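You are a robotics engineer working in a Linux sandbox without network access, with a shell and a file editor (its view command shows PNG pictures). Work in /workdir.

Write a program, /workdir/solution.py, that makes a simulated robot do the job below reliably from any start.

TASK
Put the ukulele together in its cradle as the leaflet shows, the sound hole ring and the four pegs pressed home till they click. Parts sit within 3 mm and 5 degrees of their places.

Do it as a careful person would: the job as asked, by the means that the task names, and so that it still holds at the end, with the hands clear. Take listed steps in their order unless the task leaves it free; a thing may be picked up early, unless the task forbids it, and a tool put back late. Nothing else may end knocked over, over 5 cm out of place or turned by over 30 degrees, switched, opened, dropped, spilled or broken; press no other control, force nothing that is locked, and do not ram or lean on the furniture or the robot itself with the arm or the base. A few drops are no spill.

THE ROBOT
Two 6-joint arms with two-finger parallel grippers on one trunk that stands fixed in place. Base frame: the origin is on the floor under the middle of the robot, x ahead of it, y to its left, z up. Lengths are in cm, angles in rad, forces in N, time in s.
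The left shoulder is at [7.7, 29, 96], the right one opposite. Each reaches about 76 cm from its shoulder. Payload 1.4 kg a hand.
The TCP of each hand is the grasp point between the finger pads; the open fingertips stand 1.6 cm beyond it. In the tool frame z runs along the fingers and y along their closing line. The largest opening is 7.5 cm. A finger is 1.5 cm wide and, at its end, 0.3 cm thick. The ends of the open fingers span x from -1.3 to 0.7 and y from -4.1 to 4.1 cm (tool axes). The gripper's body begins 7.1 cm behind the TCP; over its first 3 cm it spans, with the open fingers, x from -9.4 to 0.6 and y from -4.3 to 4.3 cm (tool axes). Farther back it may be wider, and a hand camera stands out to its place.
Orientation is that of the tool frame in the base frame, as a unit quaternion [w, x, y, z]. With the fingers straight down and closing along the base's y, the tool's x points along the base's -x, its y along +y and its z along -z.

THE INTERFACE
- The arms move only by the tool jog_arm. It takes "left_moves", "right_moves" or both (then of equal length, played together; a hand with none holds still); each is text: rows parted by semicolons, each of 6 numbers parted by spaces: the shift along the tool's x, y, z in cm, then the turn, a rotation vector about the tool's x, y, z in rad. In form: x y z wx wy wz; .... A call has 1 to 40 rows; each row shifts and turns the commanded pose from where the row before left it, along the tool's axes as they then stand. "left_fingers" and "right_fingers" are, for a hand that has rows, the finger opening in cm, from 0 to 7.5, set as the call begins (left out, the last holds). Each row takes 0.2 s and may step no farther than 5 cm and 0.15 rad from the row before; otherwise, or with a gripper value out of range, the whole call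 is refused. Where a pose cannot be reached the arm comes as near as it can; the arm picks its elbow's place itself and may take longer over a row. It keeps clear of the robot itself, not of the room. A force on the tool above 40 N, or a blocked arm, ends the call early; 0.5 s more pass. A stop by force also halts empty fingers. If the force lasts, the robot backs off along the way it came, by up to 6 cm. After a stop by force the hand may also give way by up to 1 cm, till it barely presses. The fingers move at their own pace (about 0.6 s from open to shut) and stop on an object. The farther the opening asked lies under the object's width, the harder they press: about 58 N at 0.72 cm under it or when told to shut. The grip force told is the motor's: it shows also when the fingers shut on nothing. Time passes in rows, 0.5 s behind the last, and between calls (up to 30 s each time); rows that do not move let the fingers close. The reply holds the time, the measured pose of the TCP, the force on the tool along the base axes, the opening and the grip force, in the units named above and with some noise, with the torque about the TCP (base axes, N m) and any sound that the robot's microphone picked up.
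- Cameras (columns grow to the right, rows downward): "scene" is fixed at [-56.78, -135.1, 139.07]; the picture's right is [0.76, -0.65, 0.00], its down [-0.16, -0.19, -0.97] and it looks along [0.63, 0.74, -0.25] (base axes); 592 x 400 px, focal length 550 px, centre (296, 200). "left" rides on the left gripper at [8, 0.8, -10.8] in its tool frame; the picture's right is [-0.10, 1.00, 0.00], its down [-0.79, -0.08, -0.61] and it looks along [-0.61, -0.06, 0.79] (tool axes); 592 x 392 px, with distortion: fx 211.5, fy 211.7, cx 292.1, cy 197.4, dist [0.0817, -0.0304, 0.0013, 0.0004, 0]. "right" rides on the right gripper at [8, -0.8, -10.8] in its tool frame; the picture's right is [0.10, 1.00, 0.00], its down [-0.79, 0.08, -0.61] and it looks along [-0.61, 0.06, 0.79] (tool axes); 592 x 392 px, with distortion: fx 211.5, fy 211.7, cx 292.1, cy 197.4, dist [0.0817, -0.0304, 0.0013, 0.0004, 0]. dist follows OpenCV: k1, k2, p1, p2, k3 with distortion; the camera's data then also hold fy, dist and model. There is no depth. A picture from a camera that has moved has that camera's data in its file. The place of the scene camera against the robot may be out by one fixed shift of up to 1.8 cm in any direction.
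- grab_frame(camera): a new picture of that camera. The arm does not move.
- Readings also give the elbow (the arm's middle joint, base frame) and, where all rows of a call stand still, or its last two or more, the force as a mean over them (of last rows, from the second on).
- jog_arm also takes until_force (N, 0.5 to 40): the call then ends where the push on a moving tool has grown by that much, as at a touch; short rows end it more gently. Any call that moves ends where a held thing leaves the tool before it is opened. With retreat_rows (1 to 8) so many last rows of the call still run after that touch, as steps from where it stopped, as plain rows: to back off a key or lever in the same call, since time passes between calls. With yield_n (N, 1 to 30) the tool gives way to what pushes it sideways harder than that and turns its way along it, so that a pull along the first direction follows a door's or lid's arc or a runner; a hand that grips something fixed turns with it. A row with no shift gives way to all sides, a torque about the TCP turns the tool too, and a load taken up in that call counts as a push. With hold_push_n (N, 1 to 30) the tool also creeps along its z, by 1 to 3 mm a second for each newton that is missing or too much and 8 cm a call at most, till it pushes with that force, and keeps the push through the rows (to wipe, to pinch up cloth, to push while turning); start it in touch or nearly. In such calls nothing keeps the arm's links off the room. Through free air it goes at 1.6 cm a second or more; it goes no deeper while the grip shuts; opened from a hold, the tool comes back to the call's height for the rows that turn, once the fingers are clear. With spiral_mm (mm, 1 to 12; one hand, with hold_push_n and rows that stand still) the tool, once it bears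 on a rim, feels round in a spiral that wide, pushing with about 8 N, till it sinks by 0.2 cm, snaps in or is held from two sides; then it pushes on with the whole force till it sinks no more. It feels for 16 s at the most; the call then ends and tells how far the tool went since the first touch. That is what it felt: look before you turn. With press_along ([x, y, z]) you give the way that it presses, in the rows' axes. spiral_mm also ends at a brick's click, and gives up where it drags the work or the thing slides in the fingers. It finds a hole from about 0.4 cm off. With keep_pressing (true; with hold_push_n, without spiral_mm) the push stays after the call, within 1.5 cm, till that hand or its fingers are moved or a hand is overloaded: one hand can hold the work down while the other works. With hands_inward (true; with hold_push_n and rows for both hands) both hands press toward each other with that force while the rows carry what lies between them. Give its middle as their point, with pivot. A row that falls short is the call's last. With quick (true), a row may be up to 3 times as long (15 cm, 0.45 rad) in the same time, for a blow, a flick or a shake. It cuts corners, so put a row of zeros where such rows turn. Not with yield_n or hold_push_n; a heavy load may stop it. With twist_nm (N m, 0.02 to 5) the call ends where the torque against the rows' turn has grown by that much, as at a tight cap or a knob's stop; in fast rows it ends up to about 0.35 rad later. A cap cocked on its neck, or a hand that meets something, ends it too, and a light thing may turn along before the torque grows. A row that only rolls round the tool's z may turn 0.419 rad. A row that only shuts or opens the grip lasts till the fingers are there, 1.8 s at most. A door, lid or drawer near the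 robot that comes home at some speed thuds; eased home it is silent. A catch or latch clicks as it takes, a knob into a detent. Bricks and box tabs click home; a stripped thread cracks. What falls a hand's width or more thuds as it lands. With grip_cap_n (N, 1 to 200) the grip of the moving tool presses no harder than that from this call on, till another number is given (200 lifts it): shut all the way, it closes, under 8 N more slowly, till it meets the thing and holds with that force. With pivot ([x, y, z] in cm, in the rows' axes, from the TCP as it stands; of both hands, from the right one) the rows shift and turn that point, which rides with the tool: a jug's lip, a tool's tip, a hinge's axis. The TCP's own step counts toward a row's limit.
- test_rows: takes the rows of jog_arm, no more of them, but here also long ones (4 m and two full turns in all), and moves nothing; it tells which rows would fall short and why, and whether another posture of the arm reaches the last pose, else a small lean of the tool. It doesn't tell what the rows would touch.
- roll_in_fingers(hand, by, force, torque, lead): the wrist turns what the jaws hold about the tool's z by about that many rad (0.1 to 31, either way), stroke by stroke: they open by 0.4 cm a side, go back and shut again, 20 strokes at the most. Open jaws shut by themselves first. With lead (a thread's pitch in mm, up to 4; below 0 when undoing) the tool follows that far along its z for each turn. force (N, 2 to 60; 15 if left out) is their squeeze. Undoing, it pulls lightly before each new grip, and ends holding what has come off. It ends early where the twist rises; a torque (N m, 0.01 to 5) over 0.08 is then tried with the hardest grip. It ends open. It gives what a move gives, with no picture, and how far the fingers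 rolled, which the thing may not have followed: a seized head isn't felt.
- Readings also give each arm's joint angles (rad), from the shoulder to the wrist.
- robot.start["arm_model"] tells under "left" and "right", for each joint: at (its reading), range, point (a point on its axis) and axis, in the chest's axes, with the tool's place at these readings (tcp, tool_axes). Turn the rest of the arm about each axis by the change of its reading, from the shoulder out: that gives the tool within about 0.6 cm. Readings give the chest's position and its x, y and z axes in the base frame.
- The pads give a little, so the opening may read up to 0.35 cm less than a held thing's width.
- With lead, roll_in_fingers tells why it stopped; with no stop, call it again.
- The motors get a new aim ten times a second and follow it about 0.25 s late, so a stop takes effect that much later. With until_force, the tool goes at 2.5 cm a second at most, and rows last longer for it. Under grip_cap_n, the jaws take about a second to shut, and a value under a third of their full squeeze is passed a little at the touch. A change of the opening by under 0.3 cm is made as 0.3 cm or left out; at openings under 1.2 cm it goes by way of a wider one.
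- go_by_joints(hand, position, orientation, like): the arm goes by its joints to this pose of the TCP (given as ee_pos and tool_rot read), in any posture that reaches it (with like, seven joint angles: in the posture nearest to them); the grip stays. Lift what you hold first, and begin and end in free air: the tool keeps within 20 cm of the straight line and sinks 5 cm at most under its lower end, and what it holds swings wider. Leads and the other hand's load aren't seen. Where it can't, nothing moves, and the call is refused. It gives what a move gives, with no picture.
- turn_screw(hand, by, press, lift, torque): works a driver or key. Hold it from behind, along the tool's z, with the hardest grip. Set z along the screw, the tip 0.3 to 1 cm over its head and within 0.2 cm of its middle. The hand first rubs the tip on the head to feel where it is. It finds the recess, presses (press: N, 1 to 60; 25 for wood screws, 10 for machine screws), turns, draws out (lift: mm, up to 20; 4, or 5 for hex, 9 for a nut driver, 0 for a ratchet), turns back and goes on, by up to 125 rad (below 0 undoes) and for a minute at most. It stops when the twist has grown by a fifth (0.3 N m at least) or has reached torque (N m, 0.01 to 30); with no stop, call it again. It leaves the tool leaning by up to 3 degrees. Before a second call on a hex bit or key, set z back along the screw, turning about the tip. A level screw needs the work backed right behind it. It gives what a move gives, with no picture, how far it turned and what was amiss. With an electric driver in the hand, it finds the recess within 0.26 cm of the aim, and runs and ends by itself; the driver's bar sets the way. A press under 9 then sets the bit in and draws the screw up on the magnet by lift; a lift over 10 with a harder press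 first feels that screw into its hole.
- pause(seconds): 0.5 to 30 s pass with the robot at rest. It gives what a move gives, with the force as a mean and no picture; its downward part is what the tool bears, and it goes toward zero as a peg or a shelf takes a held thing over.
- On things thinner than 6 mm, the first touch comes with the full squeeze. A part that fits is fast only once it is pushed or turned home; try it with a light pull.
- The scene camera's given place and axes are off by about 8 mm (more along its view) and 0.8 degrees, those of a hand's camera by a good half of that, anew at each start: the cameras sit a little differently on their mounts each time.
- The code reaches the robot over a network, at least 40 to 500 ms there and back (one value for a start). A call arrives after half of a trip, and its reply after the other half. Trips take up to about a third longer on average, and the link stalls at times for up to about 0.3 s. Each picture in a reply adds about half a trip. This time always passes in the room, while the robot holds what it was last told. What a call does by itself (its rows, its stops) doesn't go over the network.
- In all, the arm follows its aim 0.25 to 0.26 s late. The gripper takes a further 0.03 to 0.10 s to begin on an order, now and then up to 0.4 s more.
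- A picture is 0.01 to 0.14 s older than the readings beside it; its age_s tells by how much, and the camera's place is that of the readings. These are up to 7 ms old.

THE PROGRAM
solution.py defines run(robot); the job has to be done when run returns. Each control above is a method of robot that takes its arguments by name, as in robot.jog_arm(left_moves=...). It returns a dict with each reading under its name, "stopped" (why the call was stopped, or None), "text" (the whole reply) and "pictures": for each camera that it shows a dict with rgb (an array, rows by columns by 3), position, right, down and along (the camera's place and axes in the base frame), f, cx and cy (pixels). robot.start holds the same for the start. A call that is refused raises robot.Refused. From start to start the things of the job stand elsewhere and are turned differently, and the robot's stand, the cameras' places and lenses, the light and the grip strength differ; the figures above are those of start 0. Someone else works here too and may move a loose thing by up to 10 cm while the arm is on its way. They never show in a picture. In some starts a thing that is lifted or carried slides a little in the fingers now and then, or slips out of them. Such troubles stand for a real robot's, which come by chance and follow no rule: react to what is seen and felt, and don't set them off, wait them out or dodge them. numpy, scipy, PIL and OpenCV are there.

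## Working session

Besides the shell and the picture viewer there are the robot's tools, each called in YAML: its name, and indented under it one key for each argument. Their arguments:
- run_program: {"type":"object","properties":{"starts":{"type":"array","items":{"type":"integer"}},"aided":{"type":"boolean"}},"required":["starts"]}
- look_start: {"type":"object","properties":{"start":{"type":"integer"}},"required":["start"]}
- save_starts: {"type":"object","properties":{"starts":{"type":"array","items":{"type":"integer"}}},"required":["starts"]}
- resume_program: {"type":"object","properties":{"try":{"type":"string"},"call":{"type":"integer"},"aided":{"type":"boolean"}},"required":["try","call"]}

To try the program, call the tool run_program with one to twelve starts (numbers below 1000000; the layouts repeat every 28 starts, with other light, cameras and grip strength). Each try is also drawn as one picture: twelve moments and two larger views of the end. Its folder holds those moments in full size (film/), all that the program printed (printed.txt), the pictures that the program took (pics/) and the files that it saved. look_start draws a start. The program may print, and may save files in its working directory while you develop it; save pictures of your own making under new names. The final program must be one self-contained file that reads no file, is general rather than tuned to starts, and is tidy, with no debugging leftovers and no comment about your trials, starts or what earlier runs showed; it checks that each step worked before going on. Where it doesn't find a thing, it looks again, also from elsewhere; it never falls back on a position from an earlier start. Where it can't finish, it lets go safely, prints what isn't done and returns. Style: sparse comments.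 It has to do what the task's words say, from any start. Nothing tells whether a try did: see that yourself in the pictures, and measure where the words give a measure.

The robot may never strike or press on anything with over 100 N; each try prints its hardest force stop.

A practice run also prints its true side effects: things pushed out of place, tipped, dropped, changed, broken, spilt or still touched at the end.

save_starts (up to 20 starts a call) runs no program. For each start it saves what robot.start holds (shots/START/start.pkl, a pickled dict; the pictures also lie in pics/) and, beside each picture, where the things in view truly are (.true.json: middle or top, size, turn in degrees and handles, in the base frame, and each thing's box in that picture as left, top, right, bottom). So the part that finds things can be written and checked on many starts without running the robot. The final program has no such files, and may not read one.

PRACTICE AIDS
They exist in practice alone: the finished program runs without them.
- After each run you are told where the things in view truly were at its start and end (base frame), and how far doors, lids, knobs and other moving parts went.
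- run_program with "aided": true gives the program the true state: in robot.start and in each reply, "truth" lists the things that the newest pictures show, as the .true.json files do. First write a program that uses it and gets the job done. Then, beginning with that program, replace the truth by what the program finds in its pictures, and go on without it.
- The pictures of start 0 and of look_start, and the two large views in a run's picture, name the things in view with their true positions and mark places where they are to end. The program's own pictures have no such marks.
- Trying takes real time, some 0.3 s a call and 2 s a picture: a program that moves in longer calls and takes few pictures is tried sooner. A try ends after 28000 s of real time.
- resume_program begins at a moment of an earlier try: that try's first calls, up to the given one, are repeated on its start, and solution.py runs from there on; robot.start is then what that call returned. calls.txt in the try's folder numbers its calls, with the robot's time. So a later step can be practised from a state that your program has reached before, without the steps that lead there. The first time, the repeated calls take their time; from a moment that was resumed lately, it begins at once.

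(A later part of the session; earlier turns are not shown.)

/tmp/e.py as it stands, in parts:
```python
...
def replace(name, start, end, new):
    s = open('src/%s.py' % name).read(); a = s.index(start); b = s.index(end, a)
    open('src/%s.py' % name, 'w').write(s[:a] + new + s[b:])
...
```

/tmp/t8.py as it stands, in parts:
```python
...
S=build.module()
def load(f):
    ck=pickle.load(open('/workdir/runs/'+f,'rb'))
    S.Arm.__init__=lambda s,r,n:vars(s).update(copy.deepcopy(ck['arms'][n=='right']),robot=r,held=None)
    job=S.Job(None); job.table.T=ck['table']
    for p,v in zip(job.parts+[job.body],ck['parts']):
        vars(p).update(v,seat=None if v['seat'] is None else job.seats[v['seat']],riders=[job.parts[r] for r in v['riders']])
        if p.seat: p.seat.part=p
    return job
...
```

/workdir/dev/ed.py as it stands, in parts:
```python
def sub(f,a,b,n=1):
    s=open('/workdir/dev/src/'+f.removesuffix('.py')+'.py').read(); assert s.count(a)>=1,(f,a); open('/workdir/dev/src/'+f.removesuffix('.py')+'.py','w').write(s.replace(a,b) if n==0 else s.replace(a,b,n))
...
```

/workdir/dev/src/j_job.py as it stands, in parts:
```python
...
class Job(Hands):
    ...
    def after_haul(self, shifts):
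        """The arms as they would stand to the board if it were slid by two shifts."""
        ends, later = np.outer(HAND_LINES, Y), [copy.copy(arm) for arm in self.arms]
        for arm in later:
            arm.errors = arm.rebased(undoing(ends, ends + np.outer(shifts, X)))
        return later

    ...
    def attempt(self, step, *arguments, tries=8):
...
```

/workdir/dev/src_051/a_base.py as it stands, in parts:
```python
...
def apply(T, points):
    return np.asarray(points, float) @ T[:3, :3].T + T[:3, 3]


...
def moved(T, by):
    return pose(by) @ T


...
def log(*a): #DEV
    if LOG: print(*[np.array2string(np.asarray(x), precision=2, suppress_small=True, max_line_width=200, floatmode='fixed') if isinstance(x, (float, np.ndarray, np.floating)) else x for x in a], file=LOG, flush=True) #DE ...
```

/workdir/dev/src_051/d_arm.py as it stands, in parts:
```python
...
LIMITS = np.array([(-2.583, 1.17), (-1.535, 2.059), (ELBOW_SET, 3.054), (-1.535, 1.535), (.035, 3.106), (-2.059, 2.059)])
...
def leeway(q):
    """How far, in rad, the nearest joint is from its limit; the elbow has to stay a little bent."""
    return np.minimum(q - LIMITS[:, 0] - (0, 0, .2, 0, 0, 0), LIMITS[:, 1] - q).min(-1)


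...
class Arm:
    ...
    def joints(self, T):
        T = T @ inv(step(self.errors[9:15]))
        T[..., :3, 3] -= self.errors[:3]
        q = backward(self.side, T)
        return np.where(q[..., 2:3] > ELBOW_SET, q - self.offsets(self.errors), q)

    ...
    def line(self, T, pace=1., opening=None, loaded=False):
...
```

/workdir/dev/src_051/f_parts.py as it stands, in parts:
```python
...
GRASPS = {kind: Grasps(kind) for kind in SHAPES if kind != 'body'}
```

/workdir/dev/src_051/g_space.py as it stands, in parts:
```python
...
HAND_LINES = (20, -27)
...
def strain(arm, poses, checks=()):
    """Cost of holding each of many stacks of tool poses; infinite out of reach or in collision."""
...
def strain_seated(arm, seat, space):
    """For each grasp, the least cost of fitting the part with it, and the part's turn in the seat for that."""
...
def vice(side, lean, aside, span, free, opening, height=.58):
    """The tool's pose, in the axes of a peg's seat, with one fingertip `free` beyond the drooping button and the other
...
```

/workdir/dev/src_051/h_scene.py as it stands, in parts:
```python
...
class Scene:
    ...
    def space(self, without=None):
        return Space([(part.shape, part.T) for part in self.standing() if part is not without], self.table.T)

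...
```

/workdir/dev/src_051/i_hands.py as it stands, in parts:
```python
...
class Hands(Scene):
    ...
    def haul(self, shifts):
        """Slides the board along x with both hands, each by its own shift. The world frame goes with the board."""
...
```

```bash
cd /workdir/dev; cat src/d_arm.py; cat /tmp/t8.py; ls ../runs/051_start45 | head -50
```

```text
# ---------------------------------------------------------------- arms

LINKS, ELBOW_SET, TOOL = np.array([26.39, 25.22, 7.38]), .2407, np.array([4.4, 0, 16.63])
LIMITS = np.array([(-2.583, 1.17), (-1.535, 2.059), (ELBOW_SET, 3.054), (-1.535, 1.535), (.035, 3.106), (-2.059, 2.059)])
STIFFNESS = np.array([8000, 8000, 8000, 1000, 1000, 1000])  # N cm per rad
FRICTION = np.array([5.5, 12, 4.5, 4, 4.5, 5]) / 1000  # rad by which a joint trails its command
PLAY = np.array([1.2, 1.5, 2, 4.5, 4.5, 3]) / 1000
SWIVEL, BACKLASH = np.eye(6)[0], .0027
SIDES = dict(left=1, right=-1)


class Trouble(Exception):
    """A step went wrong; the job looks anew and tries again."""


def shoulder(side):
    return np.array([6, 30 * side, 95.98])


def forward(side, q):
    swivel, pitch = rot(-side * q[0] * Z), np.cumsum(q[1:4]) - (0, ELBOW_SET, 0)
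    wrist = shoulder(side) + swivel @ (2 + LINKS @ np.sin(pitch), 0, LINKS @ np.cos(pitch))
    R = swivel @ rot(pitch[2] * Y) @ rot(-side * (q[4] - np.pi / 2) * X) @ rot(-side * q[5] * Z)
    return pose(wrist + R @ TOOL, R)


def backward(side, T):
    """Joint angles for one or many tool poses; the elbow is straight where a pose is too far."""
    R = T[..., :3, :3]
    x, y, z = np.moveaxis(T[..., :3, 3] - R @ TOOL - shoulder(side), -1, 0)
    swivel = np.arctan2(y, x)
    c, s = np.cos(swivel)[..., None], np.sin(swivel)[..., None]
    out, across = c * R[..., 0, :] + s * R[..., 1, :], c * R[..., 1, :] - s * R[..., 0, :]
    pitch = (np.arctan2(out[..., 2], R[..., 2, 2]) + np.pi / 2) % (2 * np.pi) - np.pi / 2
    r, z = np.hypot(x, y) - 2 - LINKS[2] * np.sin(pitch), z - LINKS[2] * np.cos(pitch)
    a, b = LINKS[:2]
    bend = np.arccos(np.clip((r * r + z * z - a * a - b * b) / (2 * a * b), -1, 1))
    lift = np.arctan2(r, z) - np.arctan2(b * np.sin(bend), a + b * np.cos(bend))
    return np.stack([-side * swivel, lift, bend + ELBOW_SET, pitch - lift - bend - ELBOW_SET,
                     np.pi / 2 + side * np.arcsin(np.clip(across[..., 2], -1, 1)),
                     -side * np.arctan2(across[..., 0], across[..., 1])], -1)


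def leeway(q):
    """How far, in rad, the nearest joint is from its limit; the elbow has to stay a little bent."""
    return np.minimum(q - LIMITS[:, 0] - (0, 0, .2, 0, 0, 0), LIMITS[:, 1] - q).min(-1)


def jacobian(function, x):
    T = function(x)
    return np.array([gap(T, function(x + 1e-5 * e)) for e in np.eye(len(x))]).T / 1e-5


def leaning(heading, lean):
    """The tool's turn with the camera behind the fingers, which lean forward from straight down."""
    return rot(heading * Z) @ rot(-lean * Y) @ np.diag([-1., 1, -1])


def camera_pose(picture):
    axes = Rotation.from_matrix(np.array([picture['right'], picture['down'], picture['along']]).T)
    return pose(picture['position'], axes.as_matrix())


def eased(count):
    return (1 - np.cos(np.arange(1, count + 1) * np.pi / count)) / 2


class Arm:
    """One arm. Its true pose is the read one plus errors that are learnt from every picture:
    the base's place, joint offsets, the tool's seat, the swivel's backlash and the joints' momentary play.

    `aim` holds the joint angles that the present command would give in free air;
    `exit`, while the hand is at work, the shift that takes it clear.
    """

    def __init__(self, robot, name):
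        self.robot, self.name, self.side = robot, name, SIDES[name]
        self.errors = np.r_[-59, -13, -74.9, np.zeros(19)]
        self.cov = np.diag(np.r_[10, 10, .6, .02, .02, .02, .07, .05, .05, [.1] * 3, [.008] * 3, .001, PLAY] ** 2)
        self.swivel = self.slack = 0
        self.read(robot.start)
        self.aim, self.lead, self.held, self.heard = self.q, np.zeros(6), None, ''
        self.exit, self.mismatches, self.partner = None, 0, None
        self.mount = inv(forward(self.side, self.q - BACKLASH * self.slack * SWIVEL)) @ camera_pose(robot.start['pictures'][name])

    def read(self, reply):
        self.time, self.opening = reply['time_s'], reply[self.name + '_opening']
        self.force = reply[self.name + '_finger_force'] #DEV
        q = np.delete(reply[self.name + '_joint angles'], 2)
        J = jacobian(lambda q: pose(forward(self.side, q)[:3, 3]), q)[:3]
        q += J.T @ np.linalg.solve(J @ J.T + 200 * np.eye(3), reply[self.name + '_ee_pos'] - forward(self.side, q)[:3, 3])
        self.slack = np.clip(self.slack - (q[0] - self.swivel) / max(BACKLASH + self.errors[15], .0005), -1, 1)
        self.swivel, self.q = q[0], q + BACKLASH * self.slack * SWIVEL

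    def offsets(self, errors):
        return errors[3:9] + errors[15] * self.slack * SWIVEL + errors[16:]

    def pose_at(self, q, errors=None):
        e = self.errors if errors is None else errors
        return moved(forward(self.side, q + self.offsets(e)) @ step(e[9:15]), e[:3])

    @property
    def T(self):
        return self.pose_at(self.q)

    def joints(self, T):
        T = T @ inv(step(self.errors[9:15]))
        T[..., :3, 3] -= self.errors[:3]
        q = backward(self.side, T)
        return np.where(q[..., 2:3] > ELBOW_SET, q - self.offsets(self.errors), q)

    def doubt(self):
        H = jacobian(lambda e: self.pose_at(self.q, e), self.errors)
        return H, H @ self.cov @ H.T

    def learn(self, T, cov):
        self.errors[16:] = 0
        H, before = self.doubt()
        before = before + spread(.003, .01)
        for _ in range(4):
            self.errors = self.errors + self.cov @ H.T @ np.linalg.solve(before, gap(self.T, T))
        after = self.cov - self.cov @ H.T @ np.linalg.solve(before + cov + spread(.05, .1), H @ self.cov)
        self.cov[:16, :16] = after[:16, :16]

    def rebased(self, M):
        """The errors for a world frame whose points are M times the present ones."""
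        errors, place = self.errors.copy(), shoulder(self.side) + self.errors[:3]
        errors[:3] += apply(M, place) - place
        errors[3] -= self.side * rotvec(M[:3, :3])[2]
        return errors

    def unlearn(self):
        self.cov[:4, :4] += np.diag([1.2, 1.2, .1, .025]) ** 2

    def steps(self, a, b):
        """Tool poses from joint angles a to b, each within one row of the last."""
        d = gap(forward(self.side, a), forward(self.side, b))
        if norm(d[:3]) < 4.5 and norm(d[3:]) < .14:
            return [forward(self.side, b)]
        return self.steps(a, (a + b) / 2) + self.steps((a + b) / 2, b)

    def send(self, commands, opening, rest):
        commands = np.clip(commands, LIMITS[:, 0] + .005, LIMITS[:, 1] - .005)
        poses = [forward(self.side, commands[0])] + [T for a, b in zip(commands, commands[1:]) for T in self.steps(a, b)]
        rows = [gap(A, B) for A, B in zip(poses, poses[1:])] + [np.zeros(6)] * rest
        fingers = {} if opening is None else {self.name + '_fingers': float(np.clip(opening, 0, 7.5))}
        for k in range(0, len(rows), 40):
            text = ';'.join(' '.join('%.5f' % n for n in row) for row in rows[k:k + 40])
            reply = self.robot.jog_arm(**{self.name + '_moves': text}, **fingers)
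            self.read(reply)
            self.heard += reply['text'].lower()
            [log('    !', l) for l in reply['text'].split('\n') if not l.strip().startswith(('left_', 'right_', 'time_s', 'chest', 'left joints allow', 'right joints allow', 'stops so far', 'head pan', 'truth'))] #DEV
            if reply['stopped'] or 'as far as the arm can' in reply['text']:
                for arm in (self, self.partner) if reply['stopped'] else (self,):
                    arm.read(reply)
                    arm.aim, arm.lead = arm.q, np.zeros(6)
                if "robot's body" in reply['text']:
                    self.exit = np.array([4, 2 * self.side, 1.])
                raise Trouble('the %s arm was stopped: %s' % (self.name, reply['stopped'] or 'out of reach'))

    def drive(self, path, opening=None, rest=1, loaded=False):
        """Follows joint angles, leading each joint by its friction."""
        start, commands = self.q, [self.aim + self.lead]
        for q in path:
            self.lead = np.clip(self.lead + 3 * (q - self.aim), -FRICTION, FRICTION)
            self.aim = q
            commands.append(q + self.lead)
        self.send(commands, opening, rest)
        if not loaded:
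            moved = ((self.q - start) * np.sign(self.lead) > .002) & (abs(self.lead) > .9 * FRICTION)
            self.lead = np.where(moved, self.lead, np.clip(self.lead + self.aim - self.q, -FRICTION, FRICTION))
            self.aim = self.q

    def swing(self, q, opening=None):
        d = gap(self.T, self.pose_at(q))
        count = 2 + int(max(norm(d[:3]) / 2.5, norm(d[3:]) / .085, abs(q - self.q).max() / .085))
        self.drive(self.aim + eased(count)[:, None] * (q - self.aim), opening, rest=2)

    def line(self, T, pace=1., opening=None, loaded=False):
        start = self.pose_at(self.aim)
        d = gap(start, T)
        count = 1 + int(max(norm(d[:3]) / pace, norm(d[3:]) / (.05 * pace)))
        path = self.joints(np.array([start @ step(share * d) for share in eased(count)]))
        if leeway(path[-1]) < -.15:
            raise Trouble('a pose is out of reach of the %s arm' % self.name)
        self.drive(path, opening, loaded=loaded)

    def retreat(self, T, pace=1., opening=None):
        """Goes to a pose, or as much nearer to the shoulder as the reach demands."""
        inward = unit((shoulder(self.side) + self.errors[:3] - T[:3, 3]) * (1, 1, 0))
        options = np.array([moved(T, d * inward) for d in (0, .5, 1, 1.5, 2, 3, 4)])
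        self.line(options[np.minimum(leeway(self.joints(options)), -.1).argmax()], pace, opening)

    def follow(self, poses, opening=None, rest=1):
        """Moves as from the first pose through the others, and keeps whatever load the tool bears."""
        q = self.joints(np.array(poses))
        self.drive(self.aim + q[1:] - q[0], opening, rest, loaded=True)

    def miss(self, T, points, way):
        """How far points of the tool are from where pose T wants them; less counts along the way."""
        off = apply(self.T, points) - apply(T, points)
        return max(norm(off - .7 * np.outer(off @ way, way)).max(), 4 * norm(gap(T, self.T)[3:]))

    def settle(self, T, points, way, tolerance, tries=8):
        for k in range(tries):
            log('  settle', k, self.miss(T, points, way)) #DEV
            if self.miss(T, points, way) < tolerance * (1 + k / tries):
                return
            self.line(T)

    def grip(self, opening):
        self.drive([], opening, rest=2, loaded=True)

    def short_of(self, T, points, way):
        return np.mean((apply(T, points) - apply(self.T, points)) @ way)

    def advance(self, T, points, way, beyond=0., stride=.25, patience=.9, most=9.):
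        """Goes along the way to pose T in small steps, steering sideways.

        Ends `beyond` past T, or where the tool has stood still while its command went on by `patience`, or trails
        it by `most`. Returns whether the tool was held back.
        """
        mark = commanded = self.short_of(T, points, way)
        stalled = 0
        while True:
            left = self.short_of(T, points, way)
            log('  adv', left, stalled, left - commanded, (apply(self.T, points) - apply(moved(T, -left * way), points)).mean(0), apply(self.T, points).mean(0), gap(T, self.T)[3:] / DEG, truth(self.held)) #DEV
            if left < mark - .12:
                mark, stalled = left, 0
            held_back = stalled > patience or left - commanded > most
            if left < .04 - beyond or held_back:
                return held_back
            onward = min(stride, max(left + beyond, .15))
            stalled, commanded = stalled + onward, commanded - onward
            here, ahead = self.joints(np.array([moved(T, -d * way) for d in (left, left - onward)]))
            self.drive([self.aim + ahead - here + .8 * (here - self.q)], loaded=True)

    def bend(self, point, way, also=0 * Z):
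        """How the soft joints bend under 1 N along the way (and `also`) at a point of the tool, and how far that gives."""
        J = jacobian(lambda q: pose(apply(self.pose_at(q), point)), self.q)[:3]
        return J.T @ (way + also) / STIFFNESS, way @ J @ (J.T @ way / STIFFNESS)

    def sag(self, point, way):
        return np.divide(*self.bend(point, way))

    def bear(self, point, depth):
        """Leaves a point of the tool no load but a downward one, which would sink it so deep in free air."""
        self.drive([self.q + depth * self.sag(point, -Z)], loaded=True)

    def wipe(self, T, point, way, depth, most, steer, until):
        """Slides a point of the tool along the way to pose T, bearing on whatever is below. Returns whether it was caught."""
        line = lambda left: self.joints(moved(T, -left * way - self.short_of(T, point, Z) * Z))
        left, lag, lowest = self.short_of(T, point, way), 0, np.inf
        offset = self.q - line(left)
        while left > .04 and lag < most and not until():
            offset, height = offset + steer * (line(left) - self.q), apply(self.T, point)[2]
            lowest = min(lowest, height)
            load = lag * self.sag(point, way) + (depth + min(height - lowest, .2)) * self.sag(point, -Z)
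            self.drive([line(left - .15) + offset + load], loaded=True)
            before, left = left, self.short_of(T, point, way)
            lag = max(lag + .15 - before + left, 0)
            log('  wip', left, lag, apply(self.T, point) - apply(moved(T, -left * way), point), apply(self.T, point), gap(T, self.T)[3:] / DEG, truth(self.held)) #DEV
        return lag > .45

    def pushes(self, T, point, way, stride, sway=0., rise=0., swivels=False):
        """Pushes a point of the tool along the way toward pose T; yields after each step the force and the distance left.

        What the tool falls short of each step turns into force. The soft joints are commanded ahead by what
        that force bends them, so the push stays straight. `sway` rocks the tool about the point when it sticks,
        `rise` is the share of the force that is added upward, and a tool that `swivels` turns along with what it holds.
        """
        line = lambda left, tilt=0 * Z: moved(T, -left * way) @ turned_about(point, rot(T[:3, :3].T @ tilt))
        left, force = self.short_of(T, point[None], way), 0
        offset, side = self.q - self.joints(line(left)), unit(np.cross(way, (1, 1, 0)))
        while True:
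            bend, give = self.bend(point, way, rise * Z)
            tilts = [sway * rot(a * way) @ side for a in np.arange(9) * np.pi / 4 if sway and force > 1] + [0 * Z]
            self.drive(self.joints(np.array([line(left - stride, tilt) for tilt in tilts])) + offset + force * bend, loaded=True)
            before, left = left, self.short_of(T, point[None], way)
            force = max(force + (stride - before + left) / give, 0)
            if swivels:
                T = T @ turned_about(point, rot(.7 * T[2, :3] * (T[2, :3] @ gap(T, self.T)[3:])))
            log('  press', self.name[0], force, left, apply(self.T, point) - apply(line(left), point), T[:3, :3] @ gap(T, self.T)[3:] / DEG, truth(self.held)) #DEV
            yield force, left

    def press(self, T, point, way, limit, beyond=.3, stride=.4, sway=0.):
        """Pushes till the point is `beyond` pose T, meets `limit` N or clicks."""
        self.heard = ''
        for force, left in self.pushes(T, point, way, stride, sway):
            if force > limit or left < -beyond or self.clicked():
                return

    def clicked(self):
        return 'snap' in self.heard or 'click' in self.heard

    def relax(self):
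        while abs(self.aim - self.q).max() > .04:
            self.drive(np.linspace(self.aim, self.q, 4)[1:], loaded=True)
        self.drive([self.q])
TRUTH = {} #DEV
def truth(part): #DEV
    t = sorted([t for t in TRUTH.get('now', []) if part and t['name'].endswith(part.name)], key=lambda t: -(t['centre'][2] > 78) * 100 - abs(t['centre'][0] - next((n['centre'][0] for n in TRUTH['now'] if n['name'].endswith('neck')), 0)) if part.name == 'peg' else -t['centre'][2])[:1] + [t for t in TRUTH.get('now', []) if t['name'].endswith(TRUTH.get('also', ('?',)))] #DEV
    return ' '.join('T%s y%s t%s' % (t['centre'], t['yaw'], t['tilt']) for t in t) #DEV
import pickle,numpy as np,build,copy,sys,time
S=build.module()
def load(f):
    ck=pickle.load(open('/workdir/runs/'+f,'rb'))
    S.Arm.__init__=lambda s,r,n:vars(s).update(copy.deepcopy(ck['arms'][n=='right']),robot=r,held=None)
    job=S.Job(None); job.table.T=ck['table']
    for p,v in zip(job.parts+[job.body],ck['parts']):
        vars(p).update(v,seat=None if v['seat'] is None else job.seats[v['seat']],riders=[job.parts[r] for r in v['riders']])
        if p.seat: p.seat.part=p
    return job
if __name__=='__main__':
  for f in ('047_start47/ck11.pkl','047_start31/ck8.pkl'):
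    job=load(f); p=job.named('saddle'); T0=p.T
    for d in ((0,0),(1,0),(0,-2),(1,-3),(-1,1)):
        p.T=S.moved(T0,(*d,0))
        r=S.plan(job.arms,p,job.seats[5],job.space(p))
        print(f,np.round(S.apply(S.inv(job.table.T),p.place),1),r.cost, r.arm and np.round(np.arcsin(S.GRASPS['saddle'].approach[r.grasp][2,:2])/S.DEG),isinstance(r.target,tuple))
calls.txt
ck1.pkl
ck10.pkl
ck11.pkl
ck12.pkl
ck13.pkl
ck14.pkl
ck15.pkl
ck16.pkl
ck2.pkl
ck3.pkl
ck4.pkl
ck5.pkl
ck6.pkl
ck7.pkl
ck8.pkl
ck9.pkl
dumps.pkl
film
film.png
log.txt
o001.jpg
o002.jpg
o003.jpg
o004.jpg
o005.jpg
o006.jpg
o007.jpg
o008.jpg
o009.jpg
o010.jpg
o011.jpg
o012.jpg
o013.jpg
o014.jpg
o015.jpg
o016.jpg
o017.jpg
o018.jpg
o019.jpg
o020.jpg
o021.jpg
o022.jpg
o023.jpg
o024.jpg
o025.jpg
o026.jpg
o027.jpg
o028.jpg
o029.jpg
```

```bash
cd /workdir/dev; export PYTHONPATH=.:/tmp:$PYTHONPATH; grep -n "SQUEEZE\|TROUBLE\|HAUL\|! " ../runs/051_start45/log.txt | cut -c1-230 | tail -70; cat > /tmp/t45.py <<'E'
from t8 import *
np.set_printoptions(precision=2,suppress=True,linewidth=200)
import itertools
for f in ('051_start45/ck14.pkl',):
    job=load(f); print([ (s.kind,bool(s.part)) for s in job.seats])
    seat=job.seats[-1]; arm=job.arms[1]
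    print(arm.errors)
    for side in (1,-1):
      for lean in np.arange(-45,46,15):
        row=[]
        for sizes in ((6.7,0,7.5),(6.7,.8,7.5,1.25),(6.7,.5,7.5,1.25),(6.7,.5,7.5,0),(4,0,4.13)):
            T=seat.T@S.vice(side,lean,0,*sizes)
            q=arm.joints(T); 
            l=np.minimum(q - S.LIMITS[:, 0] - (0, 0, .2, 0, 0, 0), S.LIMITS[:, 1] - q)
            row.append('%5.2f(%d)'%(l.min(),l.argmin()))
        print(side,lean,row)
E
python /tmp/t45.py
```

```text
80:HAUL left -1.94 4.69 [ 4.00 20.50  0.25] 45.00
81:HAUL right -7.50 5.20 [  1.50 -27.00   2.60] 40.00
143:HAULED [5.74 0.86] 4.43 [-52.53 -25.70 -74.80] T[52.3, 22.4, 78.0] y-94.0 t0 T[52.3, 22.4, 78.0] y-94.0 t0
146:HAULED [5.74 0.86] 4.43 [-47.09 -25.76 -75.25] T[52.3, 22.4, 78.0] y-94.0 t0 T[52.3, 22.4, 78.0] y-94.0 t0
147:HAUL spare (np.float64(-2.0), np.float64(-7.5)) 0.10
884:TROUBLE fill the ring does not go in
1095:    ! heard: snap
1215:TROUBLE fill the saddle is not where it was
1461:SQUEEZE 0.49 right [ -1.00 -22.50   0.00] 6.70
1467:SQUEEZE at [-2.99  0.02 -0.16  6.43] T[46.1, -10.3, 79.3] y-94.0 t96 T[52.3, 22.3, 78.0] y-93.0 t0
1485:    ! heard: snap
1554:SQUEEZE 0.38 right [ -1.00 -22.50   0.00] 6.70
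1560:SQUEEZE at [-3.05  0.08 -0.35  5.64] T[45.8, -14.6, 79.3] y-94.0 t96
1579:    ! heard: snap
1645:SQUEEZE 0.54 right [-1.00 30.00  0.00] 6.70
1651:SQUEEZE at [-3.04 -0.10 -0.13  6.33] T[54.2, -13.0, 79.3] y87.0 t95
1672:    ! heard: snap
1759:SQUEEZE 1.04 right [  1.00 -30.00  -0.30] 6.70
1765:SQUEEZE at [-3.16 -0.03 -0.30  7.67] T[53.1, -17.3, 79.2] y85.0 t96
1767:TROUBLE fill a pose is out of reach of the right arm
1768:SQUEEZE 0.48 right [-1.00 15.00  0.00] 6.70
1774:SQUEEZE at [-3.18  0.00 -0.21  7.14] T[53.1, -17.3, 79.2] y85.0 t96
1778:    ! right hand out of reach, approached as far as the arm can: row 2 (row 2: joint 4 at its end (1 is at the shoulder); short by 0.8 cm and 0.017 rad)
1779:TROUBLE fill the right arm was stopped: out of reach
1780:    ! right hand out of reach, approached as far as the arm can: row 2 (row 2: joint 4 at its end (1 is at the shoulder); short by 1.4 cm and 0.0 rad)
1781:TROUBLE fill the right arm was stopped: out of reach
1782:SQUEEZE 1.03 right [-1.00 22.50  0.30] 6.70
1788:SQUEEZE at [-3.20  0.05 -0.18  6.48] T[53.7, -17.4, 79.2] y85.0 t96
1791:    ! right hand out of reach, approached as far as the arm can: row 3 (row 3: joint 4 at its end (1 is at the shoulder); short by 0.9 cm and 0.07 rad)
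1792:TROUBLE fill the right arm was stopped: out of reach
1793:    ! right hand out of reach, approached as far as the arm can: row 2 (row 2: joint 4 at its end (1 is at the shoulder); short by 1.4 cm and 0.0 rad)
1794:TROUBLE recover the right arm was stopped: out of reach
1797:    ! right hand out of reach, approached as far as the arm can: row 2 (row 2: joint 4 at its end (1 is at the shoulder); short by 0.9 cm and 0.017 rad)
1798:TROUBLE inspect the right arm was stopped: out of reach
1844:SQUEEZE 2.95 right [-1.00 22.50  0.30] 6.70
1851:SQUEEZE at [-2.98  0.13 -0.03  4.49] T[54.7, -17.3, 79.3] y85.0 t95
1853:TROUBLE fill a pose is out of reach of the right arm
1873:SQUEEZE 1.92 right [-1.00 22.50  0.30] 6.70
1879:SQUEEZE at [-2.96 -0.04 -0.05  5.21] T[54.6, -17.1, 79.3] y89.0 t95
1881:TROUBLE fill a pose is out of reach of the right arm
1882:SQUEEZE 3.29 right [-1.00 22.50  0.30] 6.70
1888:SQUEEZE at [-2.96 -0.03 -0.11  5.66] T[54.6, -17.1, 79.3] y89.0 t95
1890:TROUBLE fill a pose is out of reach of the right arm
1891:SQUEEZE 3.77 right [-1.00 22.50  0.30] 6.70
1897:SQUEEZE at [-2.96 -0.03 -0.10  5.71] T[54.6, -17.1, 79.3] y89.0 t95
1899:TROUBLE fill a pose is out of reach of the right arm
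1902:    ! right hand out of reach, approached as far as the arm can: row 29 (row 29: the arm can't take that pose from this posture; short by 0.4 cm and 0.017 rad)
1903:TROUBLE inspect the right arm was stopped: out of reach
1959:SQUEEZE 2.03 right [-1.00 22.50  0.30] 6.70
1966:SQUEEZE at [-2.97 -0.00 -0.08  5.87] T[54.6, -17.1, 79.3] y89.0 t95
1968:TROUBLE fill a pose is out of reach of the right arm
1998:SQUEEZE 2.62 right [-1.00 22.50  0.30] 6.70
2004:SQUEEZE at [-2.95 -0.07 -0.01  5.75] T[54.6, -17.1, 79.3] y90.0 t95
2006:TROUBLE fill a pose is out of reach of the right arm
[('neck', True), ('fretboard', True), ('nut', True), ('ring', True), ('bridge', True), ('saddle', True), ('peg', True), ('peg', True), ('peg', True), ('peg', False)]
[-47.1  -25.92 -74.64   0.06   0.01   0.01   0.04  -0.03   0.04   0.03  -0.01  -0.02  -0.    -0.     0.    -0.     0.     0.    -0.01   0.02   0.01   0.02]
1 -45 [' 0.42(3)', '-0.20(2)', '-0.20(2)', ' 0.60(5)', ' 0.28(3)']
1 -30 [' 0.36(3)', '-0.20(2)', '-0.20(2)', ' 0.55(3)', ' 0.24(3)']
1 -15 [' 0.14(2)', '-0.20(2)', '-0.20(2)', ' 0.40(2)', ' 0.00(2)']
1 0 ['-0.20(2)', '-0.20(2)', '-0.20(2)', ' 0.00(2)', '-0.20(2)']
1 15 ['-0.20(2)', '-0.24(3)', '-0.24(3)', '-0.20(2)', '-0.22(3)']
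1 30 ['-0.27(3)', '-0.34(3)', '-0.34(3)', '-0.20(2)', '-0.32(3)']
1 45 ['-0.39(3)', '-0.47(3)', '-0.47(3)', '-0.33(3)', '-0.45(3)']
-1 -45 ['-0.45(3)', '-0.52(3)', '-0.52(3)', '-0.38(3)', '-0.50(3)']
-1 -30 ['-0.30(3)', '-0.37(3)', '-0.37(3)', '-0.23(3)', '-0.35(3)']
-1 -15 ['-0.20(2)', '-0.27(3)', '-0.27(3)', ' 0.12(3)', '-0.24(3)']
-1 0 [' 0.18(3)', '-0.20(2)', '-0.20(2)', ' 0.32(5)', ' 0.09(3)']
-1 15 [' 0.35(3)', '-0.20(2)', '-0.09(2)', ' 0.41(5)', ' 0.27(3)']
-1 30 [' 0.44(3)', ' 0.11(3)', ' 0.14(3)', ' 0.49(5)', ' 0.35(3)']
-1 45 [' 0.46(3)', ' 0.12(3)', ' 0.15(3)', ' 0.56(5)', ' 0.36(3)']
```

```bash
cd /workdir/runs; for d in 04[4-9]_* 05[01]_*; do s=${d##*start}; echo "$d L$((s%28)) $(grep -h 'HAUL spare' $d/log.txt | sed 's/np.float64//g' | tr '\n' ' ') | $(grep -h '^SQUEEZE [0-9]' $d/log.txt | awk '{print $2}' | tr '\n' ' ') | reach: $(grep -c 'TROUBLE.*reach' $d/log.txt)"; done
```

```text
044_start12 L12  | 0.36 0.35 1.34 1.33 1.29  | reach: 0
044_start21 L21  | 0.40 0.39 0.50 0.41 0.45  | reach: 0
045_start12 L12 HAUL spare ((-8.0), (-13.5)) 0.16  | 0.35 0.37 0.34 0.31  | reach: 0
045_start22 L22 HAUL spare ((-14.0), (-20.0)) 0.16  | 0.35 0.37 0.33 0.48 0.71  | reach: 1
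046_start42 L14 HAUL spare ((-14.0), (-19.5)) 0.10  | 0.37 0.35 0.47 1.02  | reach: 1
046_start46 L18 HAUL spare ((-14.0), (-20.0)) 0.17  |  | reach: 0
047_start31 L3 HAUL spare ((-6.5), (-12.0)) 0.18  |  | reach: 2
047_start47 L19 HAUL spare ((-2.0), (-7.5)) 0.02 HAUL spare ((0.0), (-1.5)) 0.16  |  | reach: 0
048_start31 L3 HAUL spare ((-6.5), (-12.0)) 0.14  |  | reach: 0
048_start47 L19 HAUL spare ((-2.5), (-8.0)) 0.11  |  | reach: 0
049_start35 L7 HAUL spare ((-10.0), (-15.5)) 0.13  | 0.37 0.36 0.37 0.97 0.55  | reach: 0
049_start36 L8 HAUL spare ((-5.0), (-10.5)) 0.12  | 0.45 0.33 0.52 0.98  | reach: 0
049_start44 L16 HAUL spare ((-8.0), (-13.5)) 0.18  | 0.36 0.31 0.33 0.36  | reach: 0
049_start74 L18 HAUL spare ((-14.0), (-19.5)) 0.15  |  | reach: 1
050_start31 L3 HAUL spare ((-6.5), (-12.0)) 0.14  |  | reach: 0
050_start34 L6 HAUL spare ((-6.0), (-11.5)) 0.07  |  | reach: 0
050_start35 L7 HAUL spare ((-9.5), (-15.0)) 0.12  |  | reach: 0
050_start74 L18 HAUL spare ((-14.0), (-19.5)) 0.10  |  | reach: 0
051_start37 L9 HAUL spare ((-3.0), (-8.5)) 0.11  | 0.37 0.37 0.56 0.93  | reach: 0
051_start38 L10 HAUL spare ((-10.5), (-16.0)) 0.15  | 0.35 0.34 0.42 0.51  | reach: 0
051_start43 L15 HAUL spare ((-5.0), (-10.5)) 0.08  | 0.34 0.37 0.33 0.95  | reach: 1
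051_start45 L17 HAUL spare ((-2.0), (-7.5)) 0.10  | 0.49 0.38 0.54 1.04 0.48 1.03 2.95 1.92 3.29 3.77 2.03 2.62  | reach: 13
051_start51 L23 HAUL spare ((-6.5), (-12.0)) 0.20  | 0.45 0.34 0.36 0.55  | reach: 1
051_start54 L26 HAUL spare ((-8.5), (-14.0)) 0.09  | 0.38 0.33 0.44 0.92  | reach: 0
051_start56 L0 HAUL spare ((-10.0), (-15.5)) 0.12  | 0.50 0.31 0.37 0.93  | reach: 0
051_start69 L13 HAUL spare ((0.0), (-2.0)) 0.16  | 0.45 0.33 0.42 1.08  | reach: 0
```

```bash
cd /workdir/dev; export PYTHONPATH=.:/tmp:$PYTHONPATH; cat > /tmp/t46.py <<'E'
from t8 import *
np.set_printoptions(precision=2,suppress=True,linewidth=200)
import itertools,glob
S.log=lambda *a:None
for run in ('051_start45','051_start38','051_start69','051_start54','045_start22'):
    fs=sorted(glob.glob('/workdir/runs/%s/ck*.pkl'%run),key=lambda f:int(f.split('ck')[-1][:-4]))
    for f in fs:
        try: job=load(f[len('/workdir/runs/'):])
        except Exception as e: print(e); break
        if job.seats[5].part and not job.seats[6].part: break
    else: continue
    print(run,f, job.arms[1].errors[:4])
    arms0=job.arms
    for d in (0,1.5,3,4.5):
        arms=job.after_haul((-d,-d))
        row=[]
        for seat in job.seats[6:]:
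            part=[p for p in job.parts if p.name=='peg'][0]
            sp=job.space(part)
            c=[(S.strain_seated(a,seat,sp)[0]+S.GRASPS['peg'].cost).min() for a in arms]
            holds = list(itertools.product((1, -1), np.arange(-45, 46, 7.5), (0, .3, -.3)))
            span=6.7
            poses, tilted = (np.array([seat.T @ S.vice(*hold, span, *sizes) for hold in holds]) for sizes in ((0, span + .8), (.8, 7.5, 1.25)))
            arm=arms[1]
            cost = S.strain(arm, [poses, S.moved(poses, 1.3 * S.Z)], [(sp, poses, span + .8)])
            cost += 12 * np.maximum(.15 - S.leeway(arm.joints(tilted)), 0)
            cost += [((abs(lean) - 20) / 30) ** 2 + 2 * abs(aside) for _, lean, aside in holds]
            k=cost.argmin()
            row.append('ins %.2f sq %.2f lw %.2f/%.2f %s'%(min(c),cost[k],S.leeway(arm.joints(tilted[k])),S.leeway(arm.joints(S.moved(tilted[k],S.X))),holds[k][:2]))
        print(d,' | '.join(row).replace('np.float64',''))
E
python /tmp/t46.py
```

```text
051_start45 /workdir/runs/051_start45/ck9.pkl [-47.06 -25.68 -75.08   0.06]
0 ins 0.07 sq 0.31 lw 0.67/0.69 (-1, (-22.5)) | ins 0.00 sq 0.31 lw 0.77/0.79 (-1, (-22.5)) | ins 0.32 sq 0.32 lw 0.16/-0.20 (-1, (22.5)) | ins 0.22 sq 0.92 lw 0.15/-0.03 (-1, (22.5))
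1.5 ins 0.07 sq 0.31 lw 0.65/0.67 (-1, (-22.5)) | ins 0.00 sq 0.31 lw 0.76/0.77 (-1, (-22.5)) | ins 0.26 sq 0.32 lw 0.28/0.20 (-1, (22.5)) | ins 0.07 sq 0.91 lw 0.26/0.19 (-1, (22.5))
3 ins 0.07 sq 0.31 lw 0.63/0.64 (-1, (-22.5)) | ins 0.00 sq 0.31 lw 0.73/0.75 (-1, (-22.5)) | ins 0.07 sq 0.31 lw 0.17/-0.20 (1, (-22.5)) | ins 0.07 sq 0.91 lw 0.21/0.12 (1, (-22.5))
4.5 ins 0.07 sq 0.31 lw 0.60/0.62 (-1, (-22.5)) | ins 0.00 sq 0.31 lw 0.71/0.73 (-1, (-22.5)) | ins 0.07 sq 0.31 lw 0.28/0.21 (1, (-22.5)) | ins 0.02 sq 0.91 lw 0.30/0.24 (1, (-22.5))
051_start38 /workdir/runs/051_start38/ck9.pkl [-43.85 -15.52 -74.64   0.11]
0 ins 0.07 sq 0.31 lw 0.47/0.47 (1, (22.5)) | ins 0.00 sq 0.31 lw 0.62/0.61 (1, (22.5)) | ins 0.02 sq 0.31 lw 0.22/0.16 (1, (-22.5)) | ins 0.02 sq 0.91 lw 0.19/0.13 (1, (-22.5))
1.5 ins 0.07 sq 0.31 lw 0.46/0.46 (1, (22.5)) | ins 0.00 sq 0.31 lw 0.62/0.62 (1, (22.5)) | ins 0.02 sq 0.31 lw 0.30/0.25 (1, (-22.5)) | ins 0.00 sq 0.64 lw 0.13/0.07 (-1, (-22.5))
3 ins 0.07 sq 0.31 lw 0.46/0.46 (1, (22.5)) | ins 0.00 sq 0.31 lw 0.62/0.62 (1, (22.5)) | ins 0.00 sq 0.31 lw 0.36/0.32 (1, (-22.5)) | ins 0.00 sq 0.36 lw 0.19/0.15 (-1, (-22.5))
4.5 ins 0.07 sq 0.31 lw 0.46/0.46 (1, (22.5)) | ins 0.00 sq 0.31 lw 0.56/0.60 (1, (22.5)) | ins 0.00 sq 0.31 lw 0.42/0.38 (1, (-22.5)) | ins 0.00 sq 0.31 lw 0.20/0.16 (1, (22.5))
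051_start69 /workdir/runs/051_start69/ck9.pkl [-45.61 -23.75 -74.96   0.04]
0 ins 0.07 sq 0.31 lw 0.69/0.70 (-1, (-22.5)) | ins 0.00 sq 0.31 lw 0.80/0.81 (-1, (-22.5)) | ins 0.22 sq 0.33 lw 0.19/0.12 (-1, (22.5)) | ins 0.22 sq 0.91 lw 0.17/0.10 (-1, (22.5))
1.5 ins 0.07 sq 0.31 lw 0.66/0.68 (-1, (-22.5)) | ins 0.00 sq 0.31 lw 0.78/0.79 (-1, (-22.5)) | ins 0.22 sq 0.34 lw 0.28/0.22 (-1, (22.5)) | ins 0.22 sq 0.91 lw 0.25/0.20 (-1, (22.5))
3 ins 0.07 sq 0.31 lw 0.64/0.66 (-1, (-22.5)) | ins 0.00 sq 0.31 lw 0.76/0.77 (-1, (-22.5)) | ins 0.22 sq 0.31 lw 0.22/0.16 (1, (-22.5)) | ins 0.22 sq 0.91 lw 0.22/0.17 (1, (-22.5))
4.5 ins 0.07 sq 0.31 lw 0.61/0.63 (-1, (-22.5)) | ins 0.00 sq 0.31 lw 0.72/0.75 (-1, (-22.5)) | ins 0.22 sq 0.31 lw 0.30/0.25 (1, (-22.5)) | ins 0.22 sq 0.91 lw 0.30/0.25 (1, (-22.5))
051_start54 /workdir/runs/051_start54/ck9.pkl [-43.64 -14.6  -74.12   0.08]
0 ins 0.07 sq 0.31 lw 0.43/0.43 (1, (22.5)) | ins 0.00 sq 0.31 lw 0.58/0.58 (1, (22.5)) | ins 0.02 sq 0.31 lw 0.16/0.11 (1, (-22.5)) | ins 0.02 sq 0.91 lw 0.18/0.13 (-1, (22.5))
1.5 ins 0.07 sq 0.31 lw 0.43/0.43 (1, (22.5)) | ins 0.00 sq 0.31 lw 0.59/0.58 (1, (22.5)) | ins 0.02 sq 0.31 lw 0.23/0.19 (1, (-22.5)) | ins 0.02 sq 0.35 lw 0.16/0.12 (-1, (-15.0))
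3 ins 0.07 sq 0.31 lw 0.43/0.43 (1, (22.5)) | ins 0.00 sq 0.31 lw 0.60/0.59 (1, (22.5)) | ins 0.00 sq 0.31 lw 0.29/0.25 (1, (-22.5)) | ins 0.00 sq 0.36 lw 0.22/0.18 (-1, (-15.0))
4.5 ins 0.07 sq 0.31 lw 0.43/0.43 (1, (22.5)) | ins 0.00 sq 0.31 lw 0.57/0.60 (1, (22.5)) | ins 0.00 sq 0.31 lw 0.35/0.31 (1, (-22.5)) | ins 0.00 sq 0.34 lw 0.16/0.12 (1, (22.5))
045_start22 /workdir/runs/045_start22/ck9.pkl [-44.19 -16.05 -74.47   0.13]
0 ins 0.07 sq 0.31 lw 0.50/0.50 (1, (22.5)) | ins 0.00 sq 0.31 lw 0.65/0.64 (1, (22.5)) | ins 0.02 sq 0.31 lw 0.22/0.16 (-1, (22.5)) | ins 0.02 sq 0.91 lw 0.16/0.10 (-1, (22.5))
1.5 ins 0.07 sq 0.31 lw 0.50/0.50 (1, (22.5)) | ins 0.00 sq 0.31 lw 0.65/0.65 (1, (22.5)) | ins 0.02 sq 0.31 lw 0.23/0.17 (1, (-22.5)) | ins 0.02 sq 0.91 lw 0.20/0.14 (1, (-22.5))
3 ins 0.07 sq 0.31 lw 0.49/0.50 (1, (22.5)) | ins 0.00 sq 0.31 lw 0.65/0.65 (1, (22.5)) | ins 0.00 sq 0.31 lw 0.30/0.25 (1, (-22.5)) | ins 0.00 sq 0.66 lw 0.12/0.08 (-1, (-22.5))
4.5 ins 0.07 sq 0.31 lw 0.49/0.49 (1, (22.5)) | ins 0.00 sq 0.31 lw 0.62/0.66 (1, (22.5)) | ins 0.00 sq 0.31 lw 0.36/0.32 (1, (-22.5)) | ins 0.00 sq 0.32 lw 0.18/0.15 (-1, (-22.5))
```

```bash
cd /workdir/dev; export PYTHONPATH=.:/tmp:$PYTHONPATH; grep -n "table" src/b_shapes.py src/h_scene.py src/f_parts.py | head -20; cat > /tmp/e1.py <<'E'
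from ed import sub
sub('j_job','''    def bring_near(self):
''','''    def drawn(self):
        """How far the board has been drawn toward the robot on either hand's line."""
        return [apply(self.table.T, (0, y, 0))[0] for y in HAND_LINES]

    def bring_near(self, margin=.7):
''')
sub('j_job','''        spare = lambda arms: leeway(arms[1].joints(poses)).max()
        if spare(self.arms) > .06 or self.hauls > 3:
            return
        for right in np.arange(-1, -22, -.5):  # any farther, and the board could tip over the table's edge
            shifts = np.clip(right + 5.5, -14, 0), right
            if spare(self.after_haul(shifts)) > .14:
                break
''','''        spare = lambda arms, margin: leeway(arms[1].joints(moved(poses, margin * X))).max()
        farthest = self.drawn()[1] - 22  # any farther, and the board could tip over the table's edge
        if spare(self.arms, margin) > .06 or self.hauls > 4 or farthest > -1.5:
            return
        for right in np.arange(-1, farthest, -.5):
            shifts = np.clip(right + 5.5, -14, 0), right
            if spare(self.after_haul(shifts), margin + .8) > .14:
                break
''')
sub('j_job','''        log('HAUL spare', shifts, spare(self.arms)) #DEV
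        if spare(self.arms) < .06:
''','''        log('HAUL spare', shifts, spare(self.arms, margin)) #DEV
        if spare(self.arms, margin) < .06:
''')
sub('j_job','''            shifts = [apply(self.table.T, (0, y, 0))[0] for y in HAND_LINES]
            if max(shifts) < 2.5:
                return
            self.haul(np.maximum(shifts, 0))
''','''            if max(self.drawn()) < 2.5:
                return
            self.haul(np.maximum(self.drawn(), 0))
''')
sub('j_job','''                self.attempt(self.recover)
            self.attempt(self.inspect)
''','''                self.attempt(self.recover)
                if all(seat.part for seat in self.seats[:8]) and not self.seats[-1].part:
                    with contextlib.suppress(Trouble):
                        self.attempt(self.bring_near, 2, tries=2)
                    self.attempt(self.recover)
            self.attempt(self.inspect)
''')
sub('i_hands','''leeway(arm.joints(tilted))''','''leeway(arm.joints(moved(tilted, X)))''')
E
python /tmp/e1.py; cat src/a_base.py; cat build.py
```

```text
src/b_shapes.py:141:def table_shape():
src/b_shapes.py:262:    table=table_shape(), board=board_shape(), cradle=cradle_shape(),
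src/h_scene.py:25:        self.fixtures = [Thing(name, shape, mute=name in ('table', 'rails')) for name, shape in FIXTURES.items()] + [self.body]
src/h_scene.py:27:        self.table, self.neck = self.named('table'), self.named('neck')
src/h_scene.py:41:        return Space([(part.shape, part.T) for part in self.standing() if part is not without], self.table.T)
src/h_scene.py:50:        """Goes to a pose given in the base frame, well above the table."""
src/h_scene.py:128:            share = (share * count + .6 * 8) / (count + 8)  # a picture of the bare table neither agrees nor disagrees
src/h_scene.py:216:                allowed = lambda plan: ~kept_out(plan, self.table.T) & ((floor <= 0) | (abs(heights[cells(plan)] - floor) < .35))
src/h_scene.py:234:                if kept_out(part.place[:2], self.table.T, 1.3 * (part.name in THIN)) or part.name == 'saddle' and mimicked:
src/h_scene.py:278:        places = [np.r_[place, 0] if place[0] < 10 else apply(self.table.T, (*place, 0)) for place in SEARCHED]
src/h_scene.py:306:    DUMPS.append(dict(arm=arm.name, snap=SNAPS[0] + 1, T=view.T, cov=view.cov, mount=view.mount, opening=view.opening, table=job.table.T, parts=[(p.T, p.cov, p.found, p.riding, p.flat, p.seat and job.seats.index(p.seat)) for p in job.parts + [job.body]], truth=TRUTH.get('now'))) #DEV
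src/f_parts.py:67:        """The height of the board or the table, if all of the part is over one of them."""
"""Assembles the ukulele kit.

Lengths are in cm. The world frame is the work board's: its origin lies on the board under the
middle of the body, x points away from the robot, y to the body's tail, z up.
"""
import collections
import copy
import itertools

import cv2
import numpy as np
from scipy.spatial.transform import Rotation

DEG = np.pi / 180
X, Y, Z = np.eye(3)


def rot(vector):
    return Rotation.from_rotvec(vector).as_matrix()


def rotvec(matrix):
    return Rotation.from_matrix(matrix).as_rotvec()


def pose(place=(0, 0, 0), turn=None):
    T = np.eye(4)
    T[:3, 3] = place
    if turn is not None:
        T[:3, :3] = turn
    return T


def inv(T):
    return pose(-T[:3, :3].T @ T[:3, 3], T[:3, :3].T)


def step(d):
    return pose(d[:3], rot(d[3:]))


def gap(A, B):
    """The shift and turn, in A's axes, that lead from pose A to pose B."""
    D = inv(A) @ B
    return np.r_[D[:3, 3], rotvec(D[:3, :3])]


def apply(T, points):
    return np.asarray(points, float) @ T[:3, :3].T + T[:3, 3]


def backed(T, distance):
    return T @ pose(-distance * Z)


def moved(T, by):
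    return pose(by) @ T


def turned_about(point, turn):
    return pose(point, turn) @ pose(np.negative(point))


def norm(vectors):
    return np.linalg.norm(vectors, axis=-1)


def unit(vectors):
    return vectors / (norm(vectors)[..., None] + 1e-12)


def spread(shift, turn):
    """Covariance of a pose from deviations in cm and degrees."""
    return np.diag(np.r_[np.broadcast_to(shift, 3), np.broadcast_to(turn, 3) * DEG] ** 2)


LOG = open('log.txt', 'w') if __name__ != 'S' else None #DEV
def log(*a): #DEV
    if LOG: print(*[np.array2string(np.asarray(x), precision=2, suppress_small=True, max_line_width=200, floatmode='fixed') if isinstance(x, (float, np.ndarray, np.floating)) else x for x in a], file=LOG, flush=True) #DEV
import re,glob,sys,types
def source(upto=None,strip=True):
    fs=[f for f in sorted(glob.glob('/workdir/dev/src/*.py')) if upto is None or f.split('/')[-1][0]<=upto]
    s='\n\n'.join(open(f).read() for f in fs)
    return re.sub(r'\bv\((-?[\d.]+)\)',r'\1',s) if strip else s
def module(upto=None):
    m=types.ModuleType('S'); s=source(upto); open('/workdir/dev/_all.py','w').write(s); exec(compile(s,'/workdir/dev/_all.py','exec'),m.__dict__); return m
if __name__=='__main__':
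    s=source()
    if '--final' in sys.argv: sys.argv.remove('--final'); s=re.sub(r'\n{4,}','\n\n\n',''.join(l for l in s.splitlines(True) if '#DEV' not in l)).rstrip()+'\n'
    if len(sys.argv)>1: s+='\n\n'+'\n'.join(open(f).read() for f in sys.argv[1:])
    open('/workdir/solution.py','w').write(s); compile(s,'s','exec')
```

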